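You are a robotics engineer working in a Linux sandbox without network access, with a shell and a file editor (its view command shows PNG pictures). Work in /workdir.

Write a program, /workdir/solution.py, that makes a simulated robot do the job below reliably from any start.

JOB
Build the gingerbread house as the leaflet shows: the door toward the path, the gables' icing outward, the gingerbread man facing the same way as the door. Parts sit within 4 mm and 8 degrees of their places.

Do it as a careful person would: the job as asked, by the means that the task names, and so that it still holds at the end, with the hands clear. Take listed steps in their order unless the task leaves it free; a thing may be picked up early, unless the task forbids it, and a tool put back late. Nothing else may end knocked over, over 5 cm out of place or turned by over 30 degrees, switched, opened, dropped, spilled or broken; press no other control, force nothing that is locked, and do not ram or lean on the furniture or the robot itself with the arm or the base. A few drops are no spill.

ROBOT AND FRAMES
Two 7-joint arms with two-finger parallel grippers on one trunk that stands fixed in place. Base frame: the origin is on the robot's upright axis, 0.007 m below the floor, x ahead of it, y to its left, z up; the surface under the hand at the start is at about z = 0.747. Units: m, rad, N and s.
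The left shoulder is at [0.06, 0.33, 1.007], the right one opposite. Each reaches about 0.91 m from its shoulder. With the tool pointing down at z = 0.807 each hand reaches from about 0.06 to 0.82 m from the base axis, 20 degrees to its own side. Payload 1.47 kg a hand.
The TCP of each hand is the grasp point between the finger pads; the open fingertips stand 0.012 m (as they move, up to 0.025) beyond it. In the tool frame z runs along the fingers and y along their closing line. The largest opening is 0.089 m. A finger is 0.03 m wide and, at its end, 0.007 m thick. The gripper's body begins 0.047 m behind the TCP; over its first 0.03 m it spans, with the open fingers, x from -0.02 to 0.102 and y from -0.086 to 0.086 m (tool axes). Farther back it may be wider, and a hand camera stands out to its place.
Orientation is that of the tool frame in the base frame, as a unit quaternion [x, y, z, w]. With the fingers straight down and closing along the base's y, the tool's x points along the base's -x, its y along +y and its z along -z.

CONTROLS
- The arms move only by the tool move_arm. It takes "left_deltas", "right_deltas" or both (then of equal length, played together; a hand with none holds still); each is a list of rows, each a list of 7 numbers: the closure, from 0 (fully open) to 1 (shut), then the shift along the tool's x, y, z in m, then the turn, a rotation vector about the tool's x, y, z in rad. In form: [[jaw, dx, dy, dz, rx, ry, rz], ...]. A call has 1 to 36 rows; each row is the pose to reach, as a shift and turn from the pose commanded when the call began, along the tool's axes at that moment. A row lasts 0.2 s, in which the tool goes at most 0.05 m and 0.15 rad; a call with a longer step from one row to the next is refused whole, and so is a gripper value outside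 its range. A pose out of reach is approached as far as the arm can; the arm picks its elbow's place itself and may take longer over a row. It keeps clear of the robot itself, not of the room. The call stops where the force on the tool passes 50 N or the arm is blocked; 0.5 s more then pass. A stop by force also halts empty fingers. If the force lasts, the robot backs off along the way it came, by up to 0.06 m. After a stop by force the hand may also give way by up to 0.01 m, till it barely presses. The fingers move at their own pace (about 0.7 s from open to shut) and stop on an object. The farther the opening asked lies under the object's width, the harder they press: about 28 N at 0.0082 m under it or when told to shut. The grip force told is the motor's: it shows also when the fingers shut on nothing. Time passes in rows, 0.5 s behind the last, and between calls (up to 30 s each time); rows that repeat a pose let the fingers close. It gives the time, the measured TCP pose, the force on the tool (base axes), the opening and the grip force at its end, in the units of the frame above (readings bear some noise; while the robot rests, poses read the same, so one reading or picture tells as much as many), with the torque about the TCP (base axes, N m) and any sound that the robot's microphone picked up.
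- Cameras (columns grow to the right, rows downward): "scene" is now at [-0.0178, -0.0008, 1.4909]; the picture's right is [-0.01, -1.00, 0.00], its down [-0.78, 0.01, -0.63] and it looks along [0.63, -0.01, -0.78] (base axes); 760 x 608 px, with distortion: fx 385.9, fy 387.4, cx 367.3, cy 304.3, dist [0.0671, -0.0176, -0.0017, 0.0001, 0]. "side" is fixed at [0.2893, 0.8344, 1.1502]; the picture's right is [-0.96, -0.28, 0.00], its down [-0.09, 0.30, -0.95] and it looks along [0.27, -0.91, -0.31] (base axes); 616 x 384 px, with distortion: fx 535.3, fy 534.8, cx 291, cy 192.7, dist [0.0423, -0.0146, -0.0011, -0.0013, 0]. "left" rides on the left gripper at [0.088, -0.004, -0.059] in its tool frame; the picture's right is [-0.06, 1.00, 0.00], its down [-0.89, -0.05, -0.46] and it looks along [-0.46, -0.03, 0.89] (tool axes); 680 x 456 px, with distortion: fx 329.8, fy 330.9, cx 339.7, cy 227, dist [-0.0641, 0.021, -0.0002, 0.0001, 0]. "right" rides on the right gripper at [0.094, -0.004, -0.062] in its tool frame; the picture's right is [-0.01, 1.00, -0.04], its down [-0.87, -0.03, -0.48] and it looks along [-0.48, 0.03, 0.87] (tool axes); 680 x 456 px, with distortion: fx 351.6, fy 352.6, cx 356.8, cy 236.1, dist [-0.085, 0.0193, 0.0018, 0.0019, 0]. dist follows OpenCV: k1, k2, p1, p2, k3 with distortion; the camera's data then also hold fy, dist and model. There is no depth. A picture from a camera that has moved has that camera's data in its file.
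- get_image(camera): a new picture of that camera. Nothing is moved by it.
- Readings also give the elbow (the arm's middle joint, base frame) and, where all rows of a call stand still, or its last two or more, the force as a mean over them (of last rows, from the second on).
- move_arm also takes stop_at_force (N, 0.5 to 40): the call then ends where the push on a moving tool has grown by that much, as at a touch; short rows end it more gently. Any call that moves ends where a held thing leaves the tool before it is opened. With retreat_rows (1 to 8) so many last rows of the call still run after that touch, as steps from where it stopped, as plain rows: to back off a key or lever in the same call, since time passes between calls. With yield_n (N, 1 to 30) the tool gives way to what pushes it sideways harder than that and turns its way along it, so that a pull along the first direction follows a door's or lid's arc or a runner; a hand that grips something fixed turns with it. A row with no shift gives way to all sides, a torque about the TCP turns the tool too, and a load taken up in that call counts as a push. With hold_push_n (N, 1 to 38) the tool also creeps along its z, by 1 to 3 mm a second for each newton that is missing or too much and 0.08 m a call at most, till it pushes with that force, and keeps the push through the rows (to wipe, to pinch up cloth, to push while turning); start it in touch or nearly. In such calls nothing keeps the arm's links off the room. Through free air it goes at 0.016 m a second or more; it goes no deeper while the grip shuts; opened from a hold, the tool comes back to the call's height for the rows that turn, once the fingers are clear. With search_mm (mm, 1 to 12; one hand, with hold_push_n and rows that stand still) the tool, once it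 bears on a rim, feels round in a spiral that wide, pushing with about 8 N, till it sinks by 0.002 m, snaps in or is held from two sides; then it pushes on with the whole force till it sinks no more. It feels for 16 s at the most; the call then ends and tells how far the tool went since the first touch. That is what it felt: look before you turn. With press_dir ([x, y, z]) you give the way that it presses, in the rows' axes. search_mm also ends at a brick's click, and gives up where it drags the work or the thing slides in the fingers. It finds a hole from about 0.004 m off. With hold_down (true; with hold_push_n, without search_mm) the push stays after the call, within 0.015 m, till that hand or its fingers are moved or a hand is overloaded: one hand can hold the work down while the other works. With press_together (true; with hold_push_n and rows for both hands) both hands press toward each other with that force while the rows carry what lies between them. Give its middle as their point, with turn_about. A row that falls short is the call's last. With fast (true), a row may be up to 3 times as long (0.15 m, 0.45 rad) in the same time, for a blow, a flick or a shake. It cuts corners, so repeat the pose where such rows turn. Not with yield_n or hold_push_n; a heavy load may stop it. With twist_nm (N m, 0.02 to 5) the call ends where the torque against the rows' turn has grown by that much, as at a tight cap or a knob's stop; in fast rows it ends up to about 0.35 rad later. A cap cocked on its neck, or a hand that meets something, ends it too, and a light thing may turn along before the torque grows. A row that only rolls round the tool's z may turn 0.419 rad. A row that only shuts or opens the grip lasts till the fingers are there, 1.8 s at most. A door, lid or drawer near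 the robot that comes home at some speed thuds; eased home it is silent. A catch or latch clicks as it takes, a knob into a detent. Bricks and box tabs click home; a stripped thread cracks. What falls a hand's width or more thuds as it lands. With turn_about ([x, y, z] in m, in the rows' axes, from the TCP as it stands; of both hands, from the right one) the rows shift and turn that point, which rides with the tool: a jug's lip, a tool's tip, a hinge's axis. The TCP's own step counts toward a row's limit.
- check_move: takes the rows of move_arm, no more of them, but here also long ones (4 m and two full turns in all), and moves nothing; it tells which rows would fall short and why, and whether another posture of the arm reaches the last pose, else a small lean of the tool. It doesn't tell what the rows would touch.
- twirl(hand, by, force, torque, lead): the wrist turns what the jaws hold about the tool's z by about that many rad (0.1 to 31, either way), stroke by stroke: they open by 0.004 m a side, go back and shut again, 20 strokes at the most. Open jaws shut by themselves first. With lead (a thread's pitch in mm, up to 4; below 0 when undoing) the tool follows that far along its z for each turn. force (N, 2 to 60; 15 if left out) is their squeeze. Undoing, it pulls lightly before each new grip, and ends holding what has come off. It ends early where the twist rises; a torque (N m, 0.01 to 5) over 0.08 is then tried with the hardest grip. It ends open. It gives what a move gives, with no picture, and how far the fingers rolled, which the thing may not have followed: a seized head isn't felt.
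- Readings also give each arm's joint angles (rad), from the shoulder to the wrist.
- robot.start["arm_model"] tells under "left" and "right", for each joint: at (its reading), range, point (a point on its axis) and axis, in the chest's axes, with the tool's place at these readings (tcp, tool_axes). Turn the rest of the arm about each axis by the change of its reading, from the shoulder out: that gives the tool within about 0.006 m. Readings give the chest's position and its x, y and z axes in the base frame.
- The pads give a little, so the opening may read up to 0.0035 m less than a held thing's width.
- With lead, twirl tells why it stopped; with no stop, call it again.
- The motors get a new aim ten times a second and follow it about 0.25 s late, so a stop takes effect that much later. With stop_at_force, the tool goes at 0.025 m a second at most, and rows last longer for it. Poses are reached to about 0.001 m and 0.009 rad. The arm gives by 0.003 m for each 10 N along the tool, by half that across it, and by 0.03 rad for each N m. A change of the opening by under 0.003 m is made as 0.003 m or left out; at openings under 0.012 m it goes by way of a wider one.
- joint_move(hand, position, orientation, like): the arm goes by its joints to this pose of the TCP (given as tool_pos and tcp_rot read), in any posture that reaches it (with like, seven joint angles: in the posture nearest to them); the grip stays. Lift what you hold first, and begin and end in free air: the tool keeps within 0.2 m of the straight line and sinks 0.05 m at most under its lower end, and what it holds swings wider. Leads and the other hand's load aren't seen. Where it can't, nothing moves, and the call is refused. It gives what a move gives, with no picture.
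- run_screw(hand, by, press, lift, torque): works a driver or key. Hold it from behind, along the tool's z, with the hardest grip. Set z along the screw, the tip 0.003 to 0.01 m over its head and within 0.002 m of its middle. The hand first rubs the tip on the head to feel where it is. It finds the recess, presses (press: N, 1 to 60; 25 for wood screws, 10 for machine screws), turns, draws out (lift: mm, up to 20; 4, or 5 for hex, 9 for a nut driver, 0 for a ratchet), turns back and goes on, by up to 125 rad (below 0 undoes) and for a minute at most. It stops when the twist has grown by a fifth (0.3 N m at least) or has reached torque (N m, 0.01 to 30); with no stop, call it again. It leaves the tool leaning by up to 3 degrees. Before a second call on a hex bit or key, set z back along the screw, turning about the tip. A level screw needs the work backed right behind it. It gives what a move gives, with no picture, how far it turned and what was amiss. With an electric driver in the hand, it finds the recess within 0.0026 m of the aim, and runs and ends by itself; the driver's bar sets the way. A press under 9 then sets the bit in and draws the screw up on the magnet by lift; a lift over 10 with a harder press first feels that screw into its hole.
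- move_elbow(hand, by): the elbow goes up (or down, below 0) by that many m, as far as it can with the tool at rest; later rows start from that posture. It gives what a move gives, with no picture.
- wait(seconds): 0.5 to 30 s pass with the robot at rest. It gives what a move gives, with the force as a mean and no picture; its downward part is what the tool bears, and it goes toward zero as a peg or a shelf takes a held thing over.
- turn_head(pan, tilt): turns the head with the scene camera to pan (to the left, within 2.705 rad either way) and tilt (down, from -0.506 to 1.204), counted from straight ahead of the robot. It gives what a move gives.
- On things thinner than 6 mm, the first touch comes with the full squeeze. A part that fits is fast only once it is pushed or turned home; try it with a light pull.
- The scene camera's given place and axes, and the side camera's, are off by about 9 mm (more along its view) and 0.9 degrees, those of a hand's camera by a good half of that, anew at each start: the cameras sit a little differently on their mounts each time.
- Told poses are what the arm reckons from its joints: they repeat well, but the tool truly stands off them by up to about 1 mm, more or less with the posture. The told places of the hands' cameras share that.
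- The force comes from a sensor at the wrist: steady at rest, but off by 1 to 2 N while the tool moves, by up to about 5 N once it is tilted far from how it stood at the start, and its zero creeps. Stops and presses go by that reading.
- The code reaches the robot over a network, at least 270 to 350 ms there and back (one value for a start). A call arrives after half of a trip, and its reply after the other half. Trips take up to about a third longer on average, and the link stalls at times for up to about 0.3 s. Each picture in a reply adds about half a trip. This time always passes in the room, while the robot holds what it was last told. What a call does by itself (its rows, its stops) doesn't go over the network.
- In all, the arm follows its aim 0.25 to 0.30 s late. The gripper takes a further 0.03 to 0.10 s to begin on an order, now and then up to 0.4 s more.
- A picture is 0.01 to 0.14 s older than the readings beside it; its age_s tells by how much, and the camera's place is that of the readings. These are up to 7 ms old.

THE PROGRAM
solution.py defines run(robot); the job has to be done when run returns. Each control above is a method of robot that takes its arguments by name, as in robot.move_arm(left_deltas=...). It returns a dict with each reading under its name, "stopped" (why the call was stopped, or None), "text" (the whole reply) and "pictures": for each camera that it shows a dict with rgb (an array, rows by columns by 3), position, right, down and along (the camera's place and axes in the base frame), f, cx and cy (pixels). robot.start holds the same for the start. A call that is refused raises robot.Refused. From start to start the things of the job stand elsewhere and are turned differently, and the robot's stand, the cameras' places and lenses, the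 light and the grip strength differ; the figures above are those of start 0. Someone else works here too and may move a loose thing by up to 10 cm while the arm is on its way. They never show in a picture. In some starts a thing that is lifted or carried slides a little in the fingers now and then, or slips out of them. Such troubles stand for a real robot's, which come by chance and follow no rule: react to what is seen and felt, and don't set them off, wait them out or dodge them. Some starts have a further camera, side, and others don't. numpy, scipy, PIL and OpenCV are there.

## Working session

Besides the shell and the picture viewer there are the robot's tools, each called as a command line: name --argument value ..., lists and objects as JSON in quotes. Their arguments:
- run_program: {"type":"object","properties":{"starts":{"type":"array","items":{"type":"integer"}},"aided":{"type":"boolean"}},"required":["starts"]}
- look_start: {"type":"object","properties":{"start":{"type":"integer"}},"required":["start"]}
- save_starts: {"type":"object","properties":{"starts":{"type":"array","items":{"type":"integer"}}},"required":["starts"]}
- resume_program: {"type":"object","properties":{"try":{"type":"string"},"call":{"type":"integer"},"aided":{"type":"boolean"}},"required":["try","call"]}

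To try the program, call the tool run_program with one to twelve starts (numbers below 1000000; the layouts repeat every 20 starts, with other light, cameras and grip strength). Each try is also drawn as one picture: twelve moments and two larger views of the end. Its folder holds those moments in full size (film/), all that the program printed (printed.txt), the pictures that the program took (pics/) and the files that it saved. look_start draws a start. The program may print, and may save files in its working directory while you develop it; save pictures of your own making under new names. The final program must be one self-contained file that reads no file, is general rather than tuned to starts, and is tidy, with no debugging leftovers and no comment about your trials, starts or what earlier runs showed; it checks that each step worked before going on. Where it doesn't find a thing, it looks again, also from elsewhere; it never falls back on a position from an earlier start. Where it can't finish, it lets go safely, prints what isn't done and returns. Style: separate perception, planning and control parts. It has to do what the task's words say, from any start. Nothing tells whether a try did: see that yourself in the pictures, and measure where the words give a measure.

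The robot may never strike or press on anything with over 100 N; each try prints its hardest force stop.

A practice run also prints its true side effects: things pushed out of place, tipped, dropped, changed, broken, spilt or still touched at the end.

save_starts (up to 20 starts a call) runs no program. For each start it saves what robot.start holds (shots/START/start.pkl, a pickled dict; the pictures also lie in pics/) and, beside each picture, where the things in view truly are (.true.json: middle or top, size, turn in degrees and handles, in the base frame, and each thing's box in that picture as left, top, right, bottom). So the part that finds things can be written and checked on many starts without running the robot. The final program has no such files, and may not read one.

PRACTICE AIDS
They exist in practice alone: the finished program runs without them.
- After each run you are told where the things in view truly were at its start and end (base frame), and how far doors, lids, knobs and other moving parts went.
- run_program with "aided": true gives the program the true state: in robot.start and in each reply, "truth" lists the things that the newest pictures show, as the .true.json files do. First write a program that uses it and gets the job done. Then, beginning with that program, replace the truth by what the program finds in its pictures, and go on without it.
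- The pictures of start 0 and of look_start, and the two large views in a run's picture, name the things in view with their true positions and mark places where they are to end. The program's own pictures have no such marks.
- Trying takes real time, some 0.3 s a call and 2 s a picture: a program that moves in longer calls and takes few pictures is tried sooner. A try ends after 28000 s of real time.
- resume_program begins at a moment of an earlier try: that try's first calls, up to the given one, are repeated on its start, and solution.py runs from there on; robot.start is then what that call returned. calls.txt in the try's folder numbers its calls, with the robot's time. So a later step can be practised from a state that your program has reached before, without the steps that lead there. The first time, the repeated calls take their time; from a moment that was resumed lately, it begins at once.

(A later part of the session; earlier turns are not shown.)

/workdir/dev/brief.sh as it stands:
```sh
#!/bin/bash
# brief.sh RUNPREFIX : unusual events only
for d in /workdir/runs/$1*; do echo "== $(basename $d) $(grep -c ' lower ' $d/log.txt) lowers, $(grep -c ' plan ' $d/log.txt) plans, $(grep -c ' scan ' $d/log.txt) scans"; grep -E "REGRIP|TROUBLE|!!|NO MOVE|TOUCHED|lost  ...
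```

run_program --starts '[111,112,113,114,115,116,117,118,119,120,121,122]'

```text
start 111: the program ran to its end; ended at 1317 s after 602 calls; force stops 0; side effects: none; picture: runs/043_start111/film.png
truly, at the start (base frame, m): house base middle [0.514, -0.006, 0.761], turned -100.0 degrees; door gable middle [0.587, 0.221, 0.81], turned -101.0 degrees; window gable middle [0.523, 0.234, 0.81], turned -101.0 degrees; side wall middle [0.413, 0.256, 0.792], turned 79.0 degrees; roof panel middle [0.389, -0.214, 0.771], turned 3.0 degrees; side wall middle [0.466, 0.245, 0.792], turned 79.0 degrees; roof panel middle [0.519, -0.252, 0.771], turned 161.0 degrees; gingerbread chimney middle [0.321, -0.29, 0.778], turned 48.0 degrees; gingerbread tree middle [0.353, 0.225, 0.795], turned -98.0 degrees; gingerbread man middle [0.37, 0.307, 0.792], turned -102.0 degrees; peppermint stick middle [0.434, -0.309, 0.785], turned 111.0 degrees; peppermint stick middle [0.495, -0.332, 0.785], turned 161.0 degrees; gingerbread board middle [0.474, 0.244, 0.759], turned -101.0 degrees; roof board middle [0.429, -0.261, 0.76], turned -97.0 degrees; gingerbread leaflet middle [0.772, -0.011, 0.882], turned -102.0 degrees
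truly, at the end (base frame, m): house base middle [0.514, -0.006, 0.761], turned -100.0 degrees; door gable middle [0.495, -0.002, 0.811], turned -100.0 degrees; window gable middle [0.592, -0.021, 0.811], turned 80.0 degrees; side wall middle [0.553, 0.034, 0.793], turned 169.0 degrees; roof panel middle [0.552, 0.026, 0.854], turned 79.0 degrees; side wall middle [0.536, -0.057, 0.793], turned 169.0 degrees; roof panel middle [0.538, -0.049, 0.854], turned -101.0 degrees; gingerbread chimney middle [0.545, -0.012, 0.885], turned 79.0 degrees; gingerbread tree middle [0.502, 0.09, 0.796], turned 80.0 degrees; gingerbread man middle [0.468, -0.092, 0.793], turned -101.0 degrees; peppermint stick middle [0.45, 0.043, 0.786], turned -79.0 degrees; peppermint stick middle [0.437, -0.028, 0.786], turned -28.0 degrees; roof board middle [0.429, -0.261, 0.76], turned -97.0 degrees; gingerbread board middle [0.474, 0.244, 0.759], turned -101.0 degrees; red t-shirt middle [0.382, -0.829, 0.781], its own corners (two of the hem, then the upper outer ends) [[0.461, -0.834, 0.75], [0.388, -0.834, 0.75], [0.344, -0.726, 0.75], [0.427, -0.912, 0.75]], the middle of its top edge [0.301, -0.797, 0.754], 21% lying open
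chimney: the part slipped out of the fingers
The gingerbread house is built.

start 112: the program ran to its end; ended at 1215 s after 609 calls; force stops 0; side effects: none; picture: runs/043_start112/film.png
truly, at the start (base frame, m): house base middle [0.498, 0.056, 0.744], turned -110.0 degrees; door gable middle [0.47, 0.32, 0.794], turned 97.0 degrees; window gable middle [0.534, 0.328, 0.794], turned 98.0 degrees; side wall middle [0.358, 0.307, 0.775], turned -84.0 degrees; roof panel middle [0.415, -0.154, 0.755], turned 72.0 degrees; side wall middle [0.412, 0.313, 0.775], turned 97.0 degrees; roof panel middle [0.626, -0.261, 0.754], turned 27.0 degrees; gingerbread chimney middle [0.392, -0.261, 0.762], turned -23.0 degrees; gingerbread tree middle [0.311, 0.259, 0.778], turned 97.0 degrees; gingerbread man middle [0.301, 0.342, 0.775], turned -80.0 degrees; peppermint stick middle [0.449, -0.263, 0.769], turned -9.0 degrees; peppermint stick middle [0.526, -0.273, 0.769], turned 174.0 degrees; gingerbread board middle [0.42, 0.314, 0.742], turned -83.0 degrees; roof board middle [0.477, -0.213, 0.744], turned -97.0 degrees; gingerbread leaflet middle [0.763, 0.116, 0.865], turned -90.0 degrees
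truly, at the end (base frame, m): house base middle [0.498, 0.056, 0.744], turned -110.0 degrees; door gable middle [0.48, 0.063, 0.795], turned -109.0 degrees; window gable middle [0.573, 0.03, 0.795], turned 70.0 degrees; side wall middle [0.541, 0.09, 0.776], turned -20.0 degrees; roof panel middle [0.539, 0.082, 0.837], turned -110.0 degrees; side wall middle [0.511, 0.002, 0.776], turned 160.0 degrees; roof panel middle [0.515, 0.01, 0.837], turned 70.0 degrees; gingerbread chimney middle [0.526, 0.046, 0.868], turned 70.0 degrees; gingerbread tree middle [0.501, 0.153, 0.779], turned -109.0 degrees; gingerbread man middle [0.439, -0.021, 0.776], turned -110.0 degrees; peppermint stick middle [0.442, 0.115, 0.77], turned 161.0 degrees; peppermint stick middle [0.418, 0.047, 0.77], turned -27.0 degrees; gingerbread board middle [0.42, 0.314, 0.742], turned -83.0 degrees
The gingerbread house is built.

start 113: the program ran to its end; ended at 1294 s after 570 calls; force stops 0; side effects: none; picture: runs/043_start113/film.png
truly, at the start (base frame, m): house base middle [0.599, 0.057, 0.749], turned -92.0 degrees; door gable middle [0.526, 0.283, 0.799], turned 93.0 degrees; window gable middle [0.573, 0.29, 0.799], turned -90.0 degrees; side wall middle [0.414, 0.278, 0.78], turned 93.0 degrees; roof panel middle [0.417, -0.146, 0.76], turned 27.0 degrees; side wall middle [0.443, 0.293, 0.78], turned 106.0 degrees; roof panel middle [0.571, -0.183, 0.76], turned 91.0 degrees; gingerbread chimney middle [0.466, -0.261, 0.767], turned -138.0 degrees; gingerbread tree middle [0.363, 0.234, 0.783], turned 91.0 degrees; gingerbread man middle [0.359, 0.318, 0.78], turned 93.0 degrees; peppermint stick middle [0.515, -0.298, 0.774], turned 151.0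 degrees; peppermint stick middle [0.57, -0.304, 0.774], turned 20.0 degrees; gingerbread board middle [0.476, 0.281, 0.747], turned -87.0 degrees; roof board middle [0.511, -0.22, 0.749], turned -93.0 degrees; gingerbread leaflet middle [0.857, -0.011, 0.87], turned -97.0 degrees
truly, at the end (base frame, m): house base middle [0.599, 0.057, 0.749], turned -92.0 degrees; door gable middle [0.58, 0.057, 0.8], turned -92.0 degrees; window gable middle [0.678, 0.053, 0.8], turned 88.0 degrees; side wall middle [0.631, 0.102, 0.781], turned -3.0 degrees; roof panel middle [0.629, 0.093, 0.842], turned 88.0 degrees; side wall middle [0.628, 0.009, 0.781], turned -2.0 degrees; roof panel middle [0.629, 0.017, 0.842], turned -92.0 degrees; gingerbread chimney middle [0.629, 0.055, 0.874], turned 88.0 degrees; gingerbread tree middle [0.574, 0.151, 0.784], turned -92.0 degrees; gingerbread man middle [0.565, -0.035, 0.781], turned -92.0 degrees; peppermint stick middle [0.525, 0.024, 0.775], turned -163.0 degrees; peppermint stick middle [0.528, 0.096, 0.775], turned 132.0 degrees; gingerbread board middle [0.476, 0.281, 0.747], turned -87.0 degrees
side wall: the part slipped out of the fingers
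The gingerbread house is built.

start 114: the program ran to its end; ended at 1195 s after 538 calls; force stops 0; side effects: none; picture: runs/043_start114/film.png
truly, at the start (base frame, m): house base middle [0.477, -0.068, 0.758], turned -98.0 degrees; door gable middle [0.473, 0.167, 0.808], turned 82.0 degrees; window gable middle [0.537, 0.158, 0.808], turned 82.0 degrees; side wall middle [0.362, 0.183, 0.789], turned 82.0 degrees; roof panel middle [0.33, -0.311, 0.769], turned -72.0 degrees; side wall middle [0.415, 0.175, 0.789], turned 82.0 degrees; roof panel middle [0.506, -0.316, 0.769], turned 11.0 degrees; gingerbread chimney middle [0.359, -0.414, 0.776], turned 147.0 degrees; gingerbread tree middle [0.331, 0.229, 0.792], turned -92.0 degrees; gingerbread man middle [0.303, 0.149, 0.789], turned 82.0 degrees; peppermint stick middle [0.446, -0.395, 0.783], turned 108.0 degrees; peppermint stick middle [0.497, -0.427, 0.783], turned 57.0 degrees; gingerbread board middle [0.423, 0.174, 0.756], turned -98.0 degrees; roof board middle [0.42, -0.345, 0.758], turned -91.0 degrees; gingerbread leaflet middle [0.745, -0.074, 0.879], turned -96.0 degrees
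truly, at the end (base frame, m): house base middle [0.477, -0.068, 0.758], turned -98.0 degrees; door gable middle [0.458, -0.066, 0.809], turned -98.0 degrees; window gable middle [0.556, -0.08, 0.809], turned 82.0 degrees; side wall middle [0.514, -0.027, 0.79], turned 172.0 degrees; roof panel middle [0.502, -0.111, 0.851], turned 82.0 degrees; side wall middle [0.501, -0.119, 0.79], turned -8.0 degrees; roof panel middle [0.512, -0.035, 0.851], turned -98.0 degrees; gingerbread chimney middle [0.507, -0.073, 0.882], turned -98.0 degrees; gingerbread tree middle [0.46, 0.027, 0.793], turned 82.0 degrees; gingerbread man middle [0.435, -0.156, 0.79], turned -98.0 degrees; peppermint stick middle [0.411, -0.023, 0.784], turned -78.0 degrees; peppermint stick middle [0.401, -0.094, 0.784], turned -159.0 degrees; roof board middle [0.42, -0.345, 0.758], turned -91.0 degrees
chimney: it is not where it was
The gingerbread house is built.

start 115: the program ran to its end; ended at 1168 s after 515 calls; force stops 0; side effects: none; picture: runs/043_start115/film.png
truly, at the start (base frame, m): house base middle [0.548, 0.085, 0.752], turned -92.0 degrees; door gable middle [0.612, 0.301, 0.802], turned -108.0 degrees; window gable middle [0.55, 0.32, 0.802], turned -107.0 degrees; side wall middle [0.423, 0.364, 0.783], turned 69.0 degrees; roof panel middle [0.508, -0.118, 0.763], turned 101.0 degrees; side wall middle [0.495, 0.338, 0.783], turned 73.0 degrees; roof panel middle [0.645, -0.18, 0.763], turned -101.0 degrees; gingerbread chimney middle [0.404, -0.201, 0.77], turned 41.0 degrees; gingerbread tree middle [0.405, 0.41, 0.786], turned 73.0 degrees; gingerbread man middle [0.38, 0.33, 0.783], turned -111.0 degrees; peppermint stick middle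 [0.501, -0.226, 0.777], turned 80.0 degrees; peppermint stick middle [0.586, -0.239, 0.777], turned 149.0 degrees; roof board middle [0.524, -0.186, 0.752], turned -106.0 degrees; gingerbread board middle [0.503, 0.335, 0.75], turned -107.0 degrees
truly, at the end (base frame, m): house base middle [0.548, 0.085, 0.752], turned -92.0 degrees; door gable middle [0.529, 0.085, 0.803], turned -92.0 degrees; window gable middle [0.628, 0.082, 0.803], turned 88.0 degrees; side wall middle [0.577, 0.037, 0.784], turned 178.0 degrees; roof panel middle [0.58, 0.121, 0.845], turned -92.0 degrees; side wall middle [0.58, 0.13, 0.784], turned 178.0 degrees; roof panel middle [0.578, 0.045, 0.845], turned 88.0 degrees; gingerbread chimney middle [0.579, 0.083, 0.876], turned -92.0 degrees; gingerbread tree middle [0.522, 0.177, 0.787], turned -92.0 degrees; gingerbread man middle [0.516, -0.007, 0.784], turned -91.0 degrees; peppermint stick middle [0.477, 0.123, 0.778], turned -87.0 degrees; peppermint stick middle [0.475, 0.05, 0.778], turned -45.0 degrees; gingerbread board middle [0.503, 0.335, 0.75], turned -107.0 degrees
The gingerbread house is built.

start 116: the program ran to its end; ended at 1166 s after 511 calls; force stops 0; side effects: none; picture: runs/043_start116/film.png
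truly, at the start (base frame, m): house base middle [0.604, 0.043, 0.749], turned -103.0 degrees; door gable middle [0.553, 0.289, 0.798], turned 80.0 degrees; window gable middle [0.617, 0.278, 0.798], turned 80.0 degrees; side wall middle [0.424, 0.319, 0.78], turned 78.0 degrees; roof panel middle [0.47, -0.184, 0.759], turned 91.0 degrees; side wall middle [0.496, 0.3, 0.78], turned 80.0 degrees; roof panel middle [0.713, -0.267, 0.756], turned 36.0 degrees; gingerbread chimney middle [0.44, -0.273, 0.766], turned 132.0 degrees; gingerbread tree middle [0.368, 0.28, 0.783], turned 79.0 degrees; gingerbread man middle [0.398, 0.361, 0.78], turned 80.0 degrees; peppermint stick middle [0.532, -0.306, 0.773], turned -35.0 degrees; peppermint stick middle [0.616, -0.281, 0.773], turned 33.0 degrees; gingerbread board middle [0.504, 0.298, 0.747], turned -100.0 degrees; roof board middle [0.534, -0.228, 0.748], turned -95.0 degrees
truly, at the end (base frame, m): house base middle [0.604, 0.043, 0.749], turned -103.0 degrees; door gable middle [0.586, 0.047, 0.799], turned -103.0 degrees; window gable middle [0.682, 0.025, 0.799], turned 77.0 degrees; side wall middle [0.624, -0.009, 0.781], turned -13.0 degrees; roof panel middle [0.642, 0.073, 0.842], turned -103.0 degrees; side wall middle [0.644, 0.082, 0.781], turned 167.0 degrees; roof panel middle [0.626, -0.001, 0.842], turned -103.0 degrees; gingerbread chimney middle [0.634, 0.036, 0.873], turned 77.0 degrees; gingerbread tree middle [0.596, 0.14, 0.784], turned 77.0 degrees; gingerbread man middle [0.555, -0.041, 0.781], turned -102.0 degrees; peppermint stick middle [0.542, 0.094, 0.774], turned 98.0 degrees; peppermint stick middle [0.526, 0.024, 0.774], turned -164.0 degrees; gingerbread board middle [0.505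, 0.298, 0.747], turned -100.0 degrees
The gingerbread house is built.

start 117: the program ran to its end; ended at 1311 s after 556 calls; force stops 0; side effects: none; picture: runs/043_start117/film.png
truly, at the start (base frame, m): house base middle [0.551, -0.01, 0.749], turned -7.0 degrees; door gable middle [0.516, 0.233, 0.799], turned 95.0 degrees; window gable middle [0.581, 0.238, 0.799], turned -85.0 degrees; side wall middle [0.405, 0.224, 0.78], turned 95.0 degrees; roof panel middle [0.462, -0.247, 0.76], turned 99.0 degrees; side wall middle [0.459, 0.228, 0.78], turned 95.0 degrees; roof panel middle [0.618, -0.284, 0.76], turned 98.0 degrees; gingerbread chimney middle [0.445, -0.346, 0.767], turned 167.0 degrees; gingerbread tree middle [0.355, 0.178, 0.783], turned 95.0 degrees; gingerbread man middle [0.349, 0.261, 0.78], turned 94.0 degrees; peppermint stick middle [0.544, -0.36, 0.774], turned 69.0 degrees; peppermint stick middle [0.595, -0.373, 0.774], turned 81.0 degrees; gingerbread board middle [0.467, 0.229, 0.747], turned -85.0 degrees; roof board middle [0.543, -0.298, 0.749], turned -90.0 degrees; gingerbread leaflet middle [0.815, 0.021, 0.87], turned -86.0 degrees
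truly, at the end (base frame, m): house base middle [0.551, -0.01, 0.749], turned -7.0 degrees; door gable middle [0.549, -0.03, 0.8], turned -7.0 degrees; window gable middle [0.561, 0.068, 0.8], turned 173.0 degrees; side wall middle [0.601, 0.013, 0.781], turned -97.0 degrees; roof panel middle [0.517, 0.025, 0.842], turned 173.0 degrees; side wall middle [0.509, 0.025, 0.781], turned 83.0 degrees; roof panel middle [0.593, 0.015, 0.842], turned -7.0 degrees; gingerbread chimney middle [0.555, 0.02, 0.874], turned 173.0 degrees; gingerbread tree middle [0.457, -0.029, 0.784], turned -7.0 degrees; gingerbread man middle [0.64, -0.051, 0.781], turned -7.0 degrees; peppermint stick middle [0.578, -0.086, 0.775], turned 30.0 degrees; peppermint stick middle [0.507, -0.078, 0.775], turned 54.0 degrees
roof panel: the part slipped out of the fingers
The gingerbread house is built.

start 118: the program ran to its end; ended at 1217 s after 517 calls; force stops 0; side effects: none; picture: runs/043_start118/film.png
truly, at the start (base frame, m): house base middle [0.611, 0.006, 0.761], turned -75.0 degrees; door gable middle [0.653, 0.299, 0.81], turned -71.0 degrees; window gable middle [0.591, 0.277, 0.81], turned -71.0 degrees; side wall middle [0.486, 0.24, 0.792], turned 109.0 degrees; roof panel middle [0.516, -0.262, 0.771], turned 100.0 degrees; side wall middle [0.516, 0.259, 0.792], turned 111.0 degrees; roof panel middle [0.661, -0.248, 0.771], turned 100.0 degrees; gingerbread chimney middle [0.502, -0.35, 0.778], turned -177.0 degrees; gingerbread tree middle [0.422, 0.263, 0.795], turned 109.0 degrees; gingerbread man middle [0.449, 0.183, 0.792], turned 109.0 degrees; peppermint stick middle [0.593, -0.384, 0.785], turned -88.0 degrees; peppermint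 stick middle [0.648, -0.346, 0.785], turned -30.0 degrees; roof board middle [0.592, -0.302, 0.76], turned -80.0 degrees; gingerbread board middle [0.544, 0.261, 0.759], turned -71.0 degrees
truly, at the end (base frame, m): house base middle [0.61, 0.006, 0.761], turned -75.0 degrees; door gable middle [0.592, 0.0, 0.811], turned -75.0 degrees; window gable middle [0.687, 0.026, 0.811], turned 105.0 degrees; side wall middle [0.653, -0.031, 0.793], turned 15.0 degrees; roof panel middle [0.629, 0.05, 0.854], turned 105.0 degrees; side wall middle [0.627, 0.058, 0.793], turned -165.0 degrees; roof panel middle [0.65, -0.023, 0.854], turned -75.0 degrees; gingerbread chimney middle [0.64, 0.013, 0.885], turned 105.0 degrees; gingerbread tree middle [0.557, 0.086, 0.796], turned -75.0 degrees; gingerbread man middle [0.606, -0.091, 0.793], turned -75.0 degrees; peppermint stick middle [0.531, 0.021, 0.786], turned 170.0 degrees; peppermint stick middle [0.551, -0.047, 0.786], turned -18.0 degrees
The gingerbread house is built.

start 119: the program ran to its end; ended at 1127 s after 496 calls; force stops 0; side effects: none; picture: runs/043_start119/film.png
truly, at the start (base frame, m): house base middle [0.577, -0.039, 0.756], turned -165.0 degrees; door gable middle [0.658, 0.205, 0.805], turned 91.0 degrees; window gable middle [0.593, 0.204, 0.805], turned -89.0 degrees; side wall middle [0.481, 0.202, 0.787], turned 91.0 degrees; roof panel middle [0.46, -0.239, 0.766], turned -113.0 degrees; side wall middle [0.535, 0.203, 0.787], turned 91.0 degrees; roof panel middle [0.605, -0.274, 0.766], turned -98.0 degrees; gingerbread chimney middle [0.441, -0.313, 0.773], turned 43.0 degrees; gingerbread tree middle [0.429, 0.159, 0.79], turned 91.0 degrees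; gingerbread man middle [0.445, 0.224, 0.787], turned 94.0 degrees; peppermint stick middle [0.49, -0.358, 0.78], turned 42.0 degrees; peppermint stick middle [0.597, -0.353, 0.78], turned 165.0 degrees; gingerbread board middle [0.543, 0.203, 0.754], turned -89.0 degrees; roof board middle [0.52, -0.298, 0.755], turned -102.0 degrees
truly, at the end (base frame, m): house base middle [0.577, -0.039, 0.756], turned -165.0 degrees; door gable middle [0.572, -0.021, 0.806], turned -165.0 degrees; window gable middle [0.597, -0.116, 0.806], turned 15.0 degrees; side wall middle [0.54, -0.081, 0.788], turned -75.0 degrees; roof panel middle [0.548, -0.079, 0.849], turned -165.0 degrees; side wall middle [0.63, -0.057, 0.788], turned 105.0 degrees; roof panel middle [0.621, -0.059, 0.849], turned -165.0 degrees; gingerbread chimney middle [0.585, -0.069, 0.88], turned 15.0 degrees; gingerbread tree middle [0.658, 0.014, 0.791], turned -165.0 degrees; gingerbread man middle [0.479, -0.034, 0.788], turned -166.0 degrees; peppermint stick middle [0.593, 0.04, 0.781], turned 94.0 degrees; peppermint stick middle [0.523, 0.021, 0.781], turned -127.0 degrees; roof board middle [0.52, -0.298, 0.755], turned -102.0 degrees
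The gingerbread house is built.

start 120: the program ran to its end; ended at 1370 s after 643 calls; force stops 0; side effects: none; picture: runs/043_start120/film.png
truly, at the start (base frame, m): house base middle [0.598, 0.034, 0.759], turned 108.0 degrees; door gable middle [0.681, 0.278, 0.809], turned 93.0 degrees; window gable middle [0.633, 0.284, 0.809], turned 94.0 degrees; side wall middle [0.521, 0.275, 0.79], turned -86.0 degrees; roof panel middle [0.466, -0.208, 0.77], turned -150.0 degrees; side wall middle [0.575, 0.279, 0.79], turned 94.0 degrees; roof panel middle [0.622, -0.209, 0.77], turned -101.0 degrees; gingerbread chimney middle [0.444, -0.325, 0.772], turned 85.0 degrees; gingerbread tree middle [0.471, 0.229, 0.793], turned -86.0 degrees; gingerbread man middle [0.465, 0.313, 0.79], turned -86.0 degrees; peppermint stick middle [0.55, -0.318, 0.784], turned 152.0 degrees; peppermint stick middle [0.611, -0.327, 0.784], turned -2.0 degrees; roof board middle [0.554, -0.238, 0.759], turned -98.0 degrees; gingerbread board middle [0.583, 0.28, 0.757], turned -86.0 degrees
truly, at the end (base frame, m): house base middle [0.598, 0.034, 0.759], turned 108.0 degrees; door gable middle [0.616, 0.039, 0.81], turned 108.0 degrees; window gable middle [0.523, 0.009, 0.81], turned -72.0 degrees; side wall middle [0.555, 0.068, 0.791], turned 18.0 degrees; roof panel middle [0.583, -0.012, 0.852], turned -72.0 degrees; side wall middle [0.583, -0.02, 0.791], turned -162.0 degrees; roof panel middle [0.558, 0.06, 0.852], turned -72.0 degrees; gingerbread chimney middle [0.57, 0.024, 0.884], turned -72.0 degrees; gingerbread tree middle [0.655, -0.044, 0.794], turned -72.0 degrees; gingerbread man middle [0.599, 0.13, 0.791], turned 107.0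 degrees; peppermint stick middle [0.678, 0.022, 0.785], turned 87.0 degrees; peppermint stick middle [0.656, 0.09, 0.785], turned -71.0 degrees
The gingerbread house is built.

start 121: the program ran to its end; ended at 1486 s after 702 calls; force stops 0; side effects: none; picture: runs/043_start121/film.png
truly, at the start (base frame, m): house base middle [0.471, 0.065, 0.761], turned -82.0 degrees; door gable middle [0.449, 0.305, 0.81], turned 103.0 degrees; window gable middle [0.512, 0.319, 0.81], turned 103.0 degrees; side wall middle [0.34, 0.28, 0.792], turned 103.0 degrees; roof panel middle [0.331, -0.193, 0.771], turned 154.0 degrees; side wall middle [0.393, 0.292, 0.792], turned 103.0 degrees; roof panel middle [0.474, -0.176, 0.771], turned -117.0 degrees; gingerbread chimney middle [0.396, -0.293, 0.778], turned -142.0 degrees; gingerbread tree middle [0.298, 0.227, 0.795], turned -77.0 degrees; gingerbread man middle [0.3, 0.296, 0.792], turned -68.0 degrees; peppermint stick middle [0.434, -0.25, 0.785], turned 3.0 degrees; peppermint stick middle [0.516, -0.258, 0.785], turned 113.0 degrees; roof board middle [0.434, -0.202, 0.76], turned -73.0 degrees; gingerbread leaflet middle [0.74, -0.018, 0.881], turned -86.0 degrees; gingerbread board middle [0.4, 0.294, 0.759], turned -77.0 degrees
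truly, at the end (base frame, m): house base middle [0.471, 0.065, 0.761], turned -82.0 degrees; door gable middle [0.452, 0.062, 0.811], turned -82.0 degrees; window gable middle [0.549, 0.076, 0.811], turned 98.0 degrees; side wall middle [0.495, 0.115, 0.793], turned 8.0 degrees; roof panel middle [0.507, 0.032, 0.853], turned 98.0 degrees; side wall middle [0.507, 0.023, 0.793], turned -172.0 degrees; roof panel middle [0.496, 0.107, 0.853], turned 98.0 degrees; gingerbread chimney middle [0.501, 0.069, 0.885], turned 98.0 degrees; gingerbread tree middle [0.428, 0.151, 0.796], turned 98.0 degrees; gingerbread man middle [0.455, -0.031, 0.793], turned -82.0 degrees; peppermint stick middle [0.394, 0.09, 0.786], turned -124.0 degrees; peppermint stick middle [0.405, 0.019, 0.786], turned 114.0 degrees; gingerbread board middle [0.4, 0.294, 0.759], turned -77.0 degrees; red t-shirt middle [0.51, -0.773, 0.78], its own corners (two of the hem, then the upper outer ends) [[0.589, -0.764, 0.75], [0.518, -0.777, 0.75], [0.455, -0.678, 0.75], [0.57, -0.847, 0.75]], the middle of its top edge [0.426, -0.756, 0.754], 21% lying open
door gable: the part slipped out of the fingers
peppermint stick: the part slipped out of the fingers
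The gingerbread house is built.

start 122: the program ran to its end; ended at 2472 s after 982 calls; force stops 0; side effects: none; picture: runs/043_start122/film.png
truly, at the start (base frame, m): house base middle [0.646, 0.046, 0.759], turned -101.0 degrees; door gable middle [0.607, 0.282, 0.808], turned 81.0 degrees; window gable middle [0.693, 0.278, 0.808], turned 88.0 degrees; side wall middle [0.516, 0.284, 0.79], turned 88.0 degrees; roof panel middle [0.497, -0.177, 0.769], turned 60.0 degrees; side wall middle [0.57, 0.283, 0.79], turned 88.0 degrees; roof panel middle [0.645, -0.217, 0.769], turned 70.0 degrees; gingerbread chimney middle [0.446, -0.232, 0.776], turned 60.0 degrees; gingerbread tree middle [0.465, 0.328, 0.793], turned 88.0 degrees; gingerbread man middle [0.462, 0.244, 0.79], turned 88.0 degrees; peppermint stick middle [0.556, -0.246, 0.783], turned -109.0 degrees; peppermint stick middle [0.606, -0.279, 0.783], turned 56.0 degrees; gingerbread board middle [0.578, 0.282, 0.757], turned -92.0 degrees; roof board middle [0.567, -0.215, 0.758], turned -112.0 degrees
truly, at the end (base frame, m): house base middle [0.646, 0.046, 0.759], turned -101.0 degrees; door gable middle [0.628, 0.05, 0.809], turned -101.0 degrees; window gable middle [0.796, 0.213, 0.751], turned 57.0 degrees; side wall middle [0.516, 0.284, 0.79], turned 88.0 degrees; roof panel middle [0.497, -0.177, 0.769], turned 60.0 degrees; side wall middle [0.57, 0.282, 0.79], turned 88.0 degrees; roof panel middle [0.645, -0.217, 0.769], turned 70.0 degrees; gingerbread chimney middle [0.446, -0.232, 0.776], turned 60.0 degrees; gingerbread tree middle [0.465, 0.328, 0.793], turned 88.0 degrees; gingerbread man middle [0.462, 0.244, 0.79], turned 88.0 degrees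; peppermint stick middle [0.556, -0.246, 0.783], turned -109.0 degrees; peppermint stick middle [0.606, -0.279, 0.783], turned 56.0 degrees
window gable: the part slipped out of the fingers
window gable: the left arm was held up
window gable: the left arm was held up
window gable: not found: window gable
Stopped: not found: window gable.
Not in place: window gable, side wall, side wall, roof panel, roof panel, chimney, gingerbread man, tree, peppermint stick, peppermint stick
```

```bash
cd /workdir && ls && ls src dev && wc -l src/*
```

```text
build.py
dev
pics
runs
shots
solution.py
src
start0
tab.py
dev:
base.py
brief.sh
cal.pkl
calls.py
calrun.py
cals.py
calset.py
collect.py
crops.py
data.py
drops.py
drops0.pkl
drops1.pkl
ed.py
fault.py
fit.pkl
gap.py
geo0.py
kin.py
kinfit.py
lg.sh
lib.py
lint.py
m2.py
m3.py
m4.py
m_base.py
meas.py
obs
old
opt_outline.py
opt_shape.py
par.sh
pbase.pkl
pbase2.pkl
pleft.pkl
probe1.py
proto.py
proto_arm.py
resume.py
sheet.py
smoke.py
snap.py
t1.py
t_cal.py
t_cal3.py
t_cal4.py
t_cal5.py
t_col.py
t_crops.py
t_drops.py
t_f.py
t_fing.py
t_fing2.py
t_fit.py
t_fix.py
t_hand.py
t_hands.py
t_head.py
t_ice.py
t_mem.py
t_model.py
t_parts.py
t_plan.py
t_plan2.py
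t_refit.py
t_roof.py
t_roof2.py
t_scans.py
trace.py
track.py
v1.py
v2.py
v_crops.py
v_drops.py

src:
00_geometry.py
10_models.py
15_scene.py
20_perception.py
30_paths.py
35_grips.py
40_control.py
50_survey.py
60_job.py
   125 src/00_geometry.py
   374 src/10_models.py
    98 src/15_scene.py
   684 src/20_perception.py
   212 src/30_paths.py
   309 src/35_grips.py
   196 src/40_control.py
   170 src/50_survey.py
   246 src/60_job.py
  2414 total
```

```bash
cd /workdir && ls -d */043* 2>/dev/null; dev/brief.sh 043 2>&1 | tail -60
```

```text
runs/043_start111
runs/043_start112
runs/043_start113
runs/043_start114
runs/043_start115
runs/043_start116
runs/043_start117
runs/043_start118
runs/043_start119
runs/043_start120
runs/043_start121
runs/043_start122
== 043_start111 11 lowers, 12 plans, 6 scans
342 737 TROUBLE the part slipped out of the fingers
383 820 carry TOUCHED [453.5 -96.1 860.6]
== 043_start112 14 lowers, 11 plans, 3 scans
372 837 TROUBLE the right arm found no way
   x24
== 043_start113 16 lowers, 12 plans, 4 scans
226 489 TROUBLE the part slipped out of the fingers
== 043_start114 11 lowers, 12 plans, 4 scans
314 691 TROUBLE it is not where it was
340 732 scan [ 358.5 -413.3 746. ] 8 lost ['chimney']
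== 043_start115 11 lowers, 11 plans, 3 scans
253 564 carry TOUCHED [554. -40.1 867.4]
== 043_start116 12 lowers, 11 plans, 3 scans
== 043_start117 13 lowers, 12 plans, 4 scans
292 677 TROUBLE the part slipped out of the fingers
== 043_start118 11 lowers, 11 plans, 3 scans
== 043_start119 11 lowers, 11 plans, 3 scans
== 043_start120 17 lowers, 12 plans, 6 scans
== 043_start121 23 lowers, 14 plans, 6 scans
115 226 TROUBLE the part slipped out of the fingers
   x2
== 043_start122 1 lowers, 6 plans, 33 scans
145 294 TROUBLE the part slipped out of the fingers
176 344 plan left window gable w0 pen2.5 cost 105.3 tilt 36>36  REGRIP
185 415 TROUBLE the left arm was held up
212 458 scan [760.7 208.5 746.5] 8 lost ['window gable']
213 458 plan left window gable w0 pen2.0 cost 102.4 tilt 36>36  REGRIP
217 500 TROUBLE the left arm was held up
243 538 scan [809.7 228.9 746.5] 8 lost ['window gable']
244 538 plan left window gable w0 pen0.0 cost 100.7 tilt 36>36  REGRIP
275 627 scan [781.2 330.5 746.5] 8 lost ['window gable']
276 627 plan left window gable w0 pen1.9 cost 102.3 tilt 36>36  REGRIP
310 744 scan [794.4 207.6 746.5] 8 lost ['window gable']
644 1588 TROUBLE not found: window gable
   x2
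```

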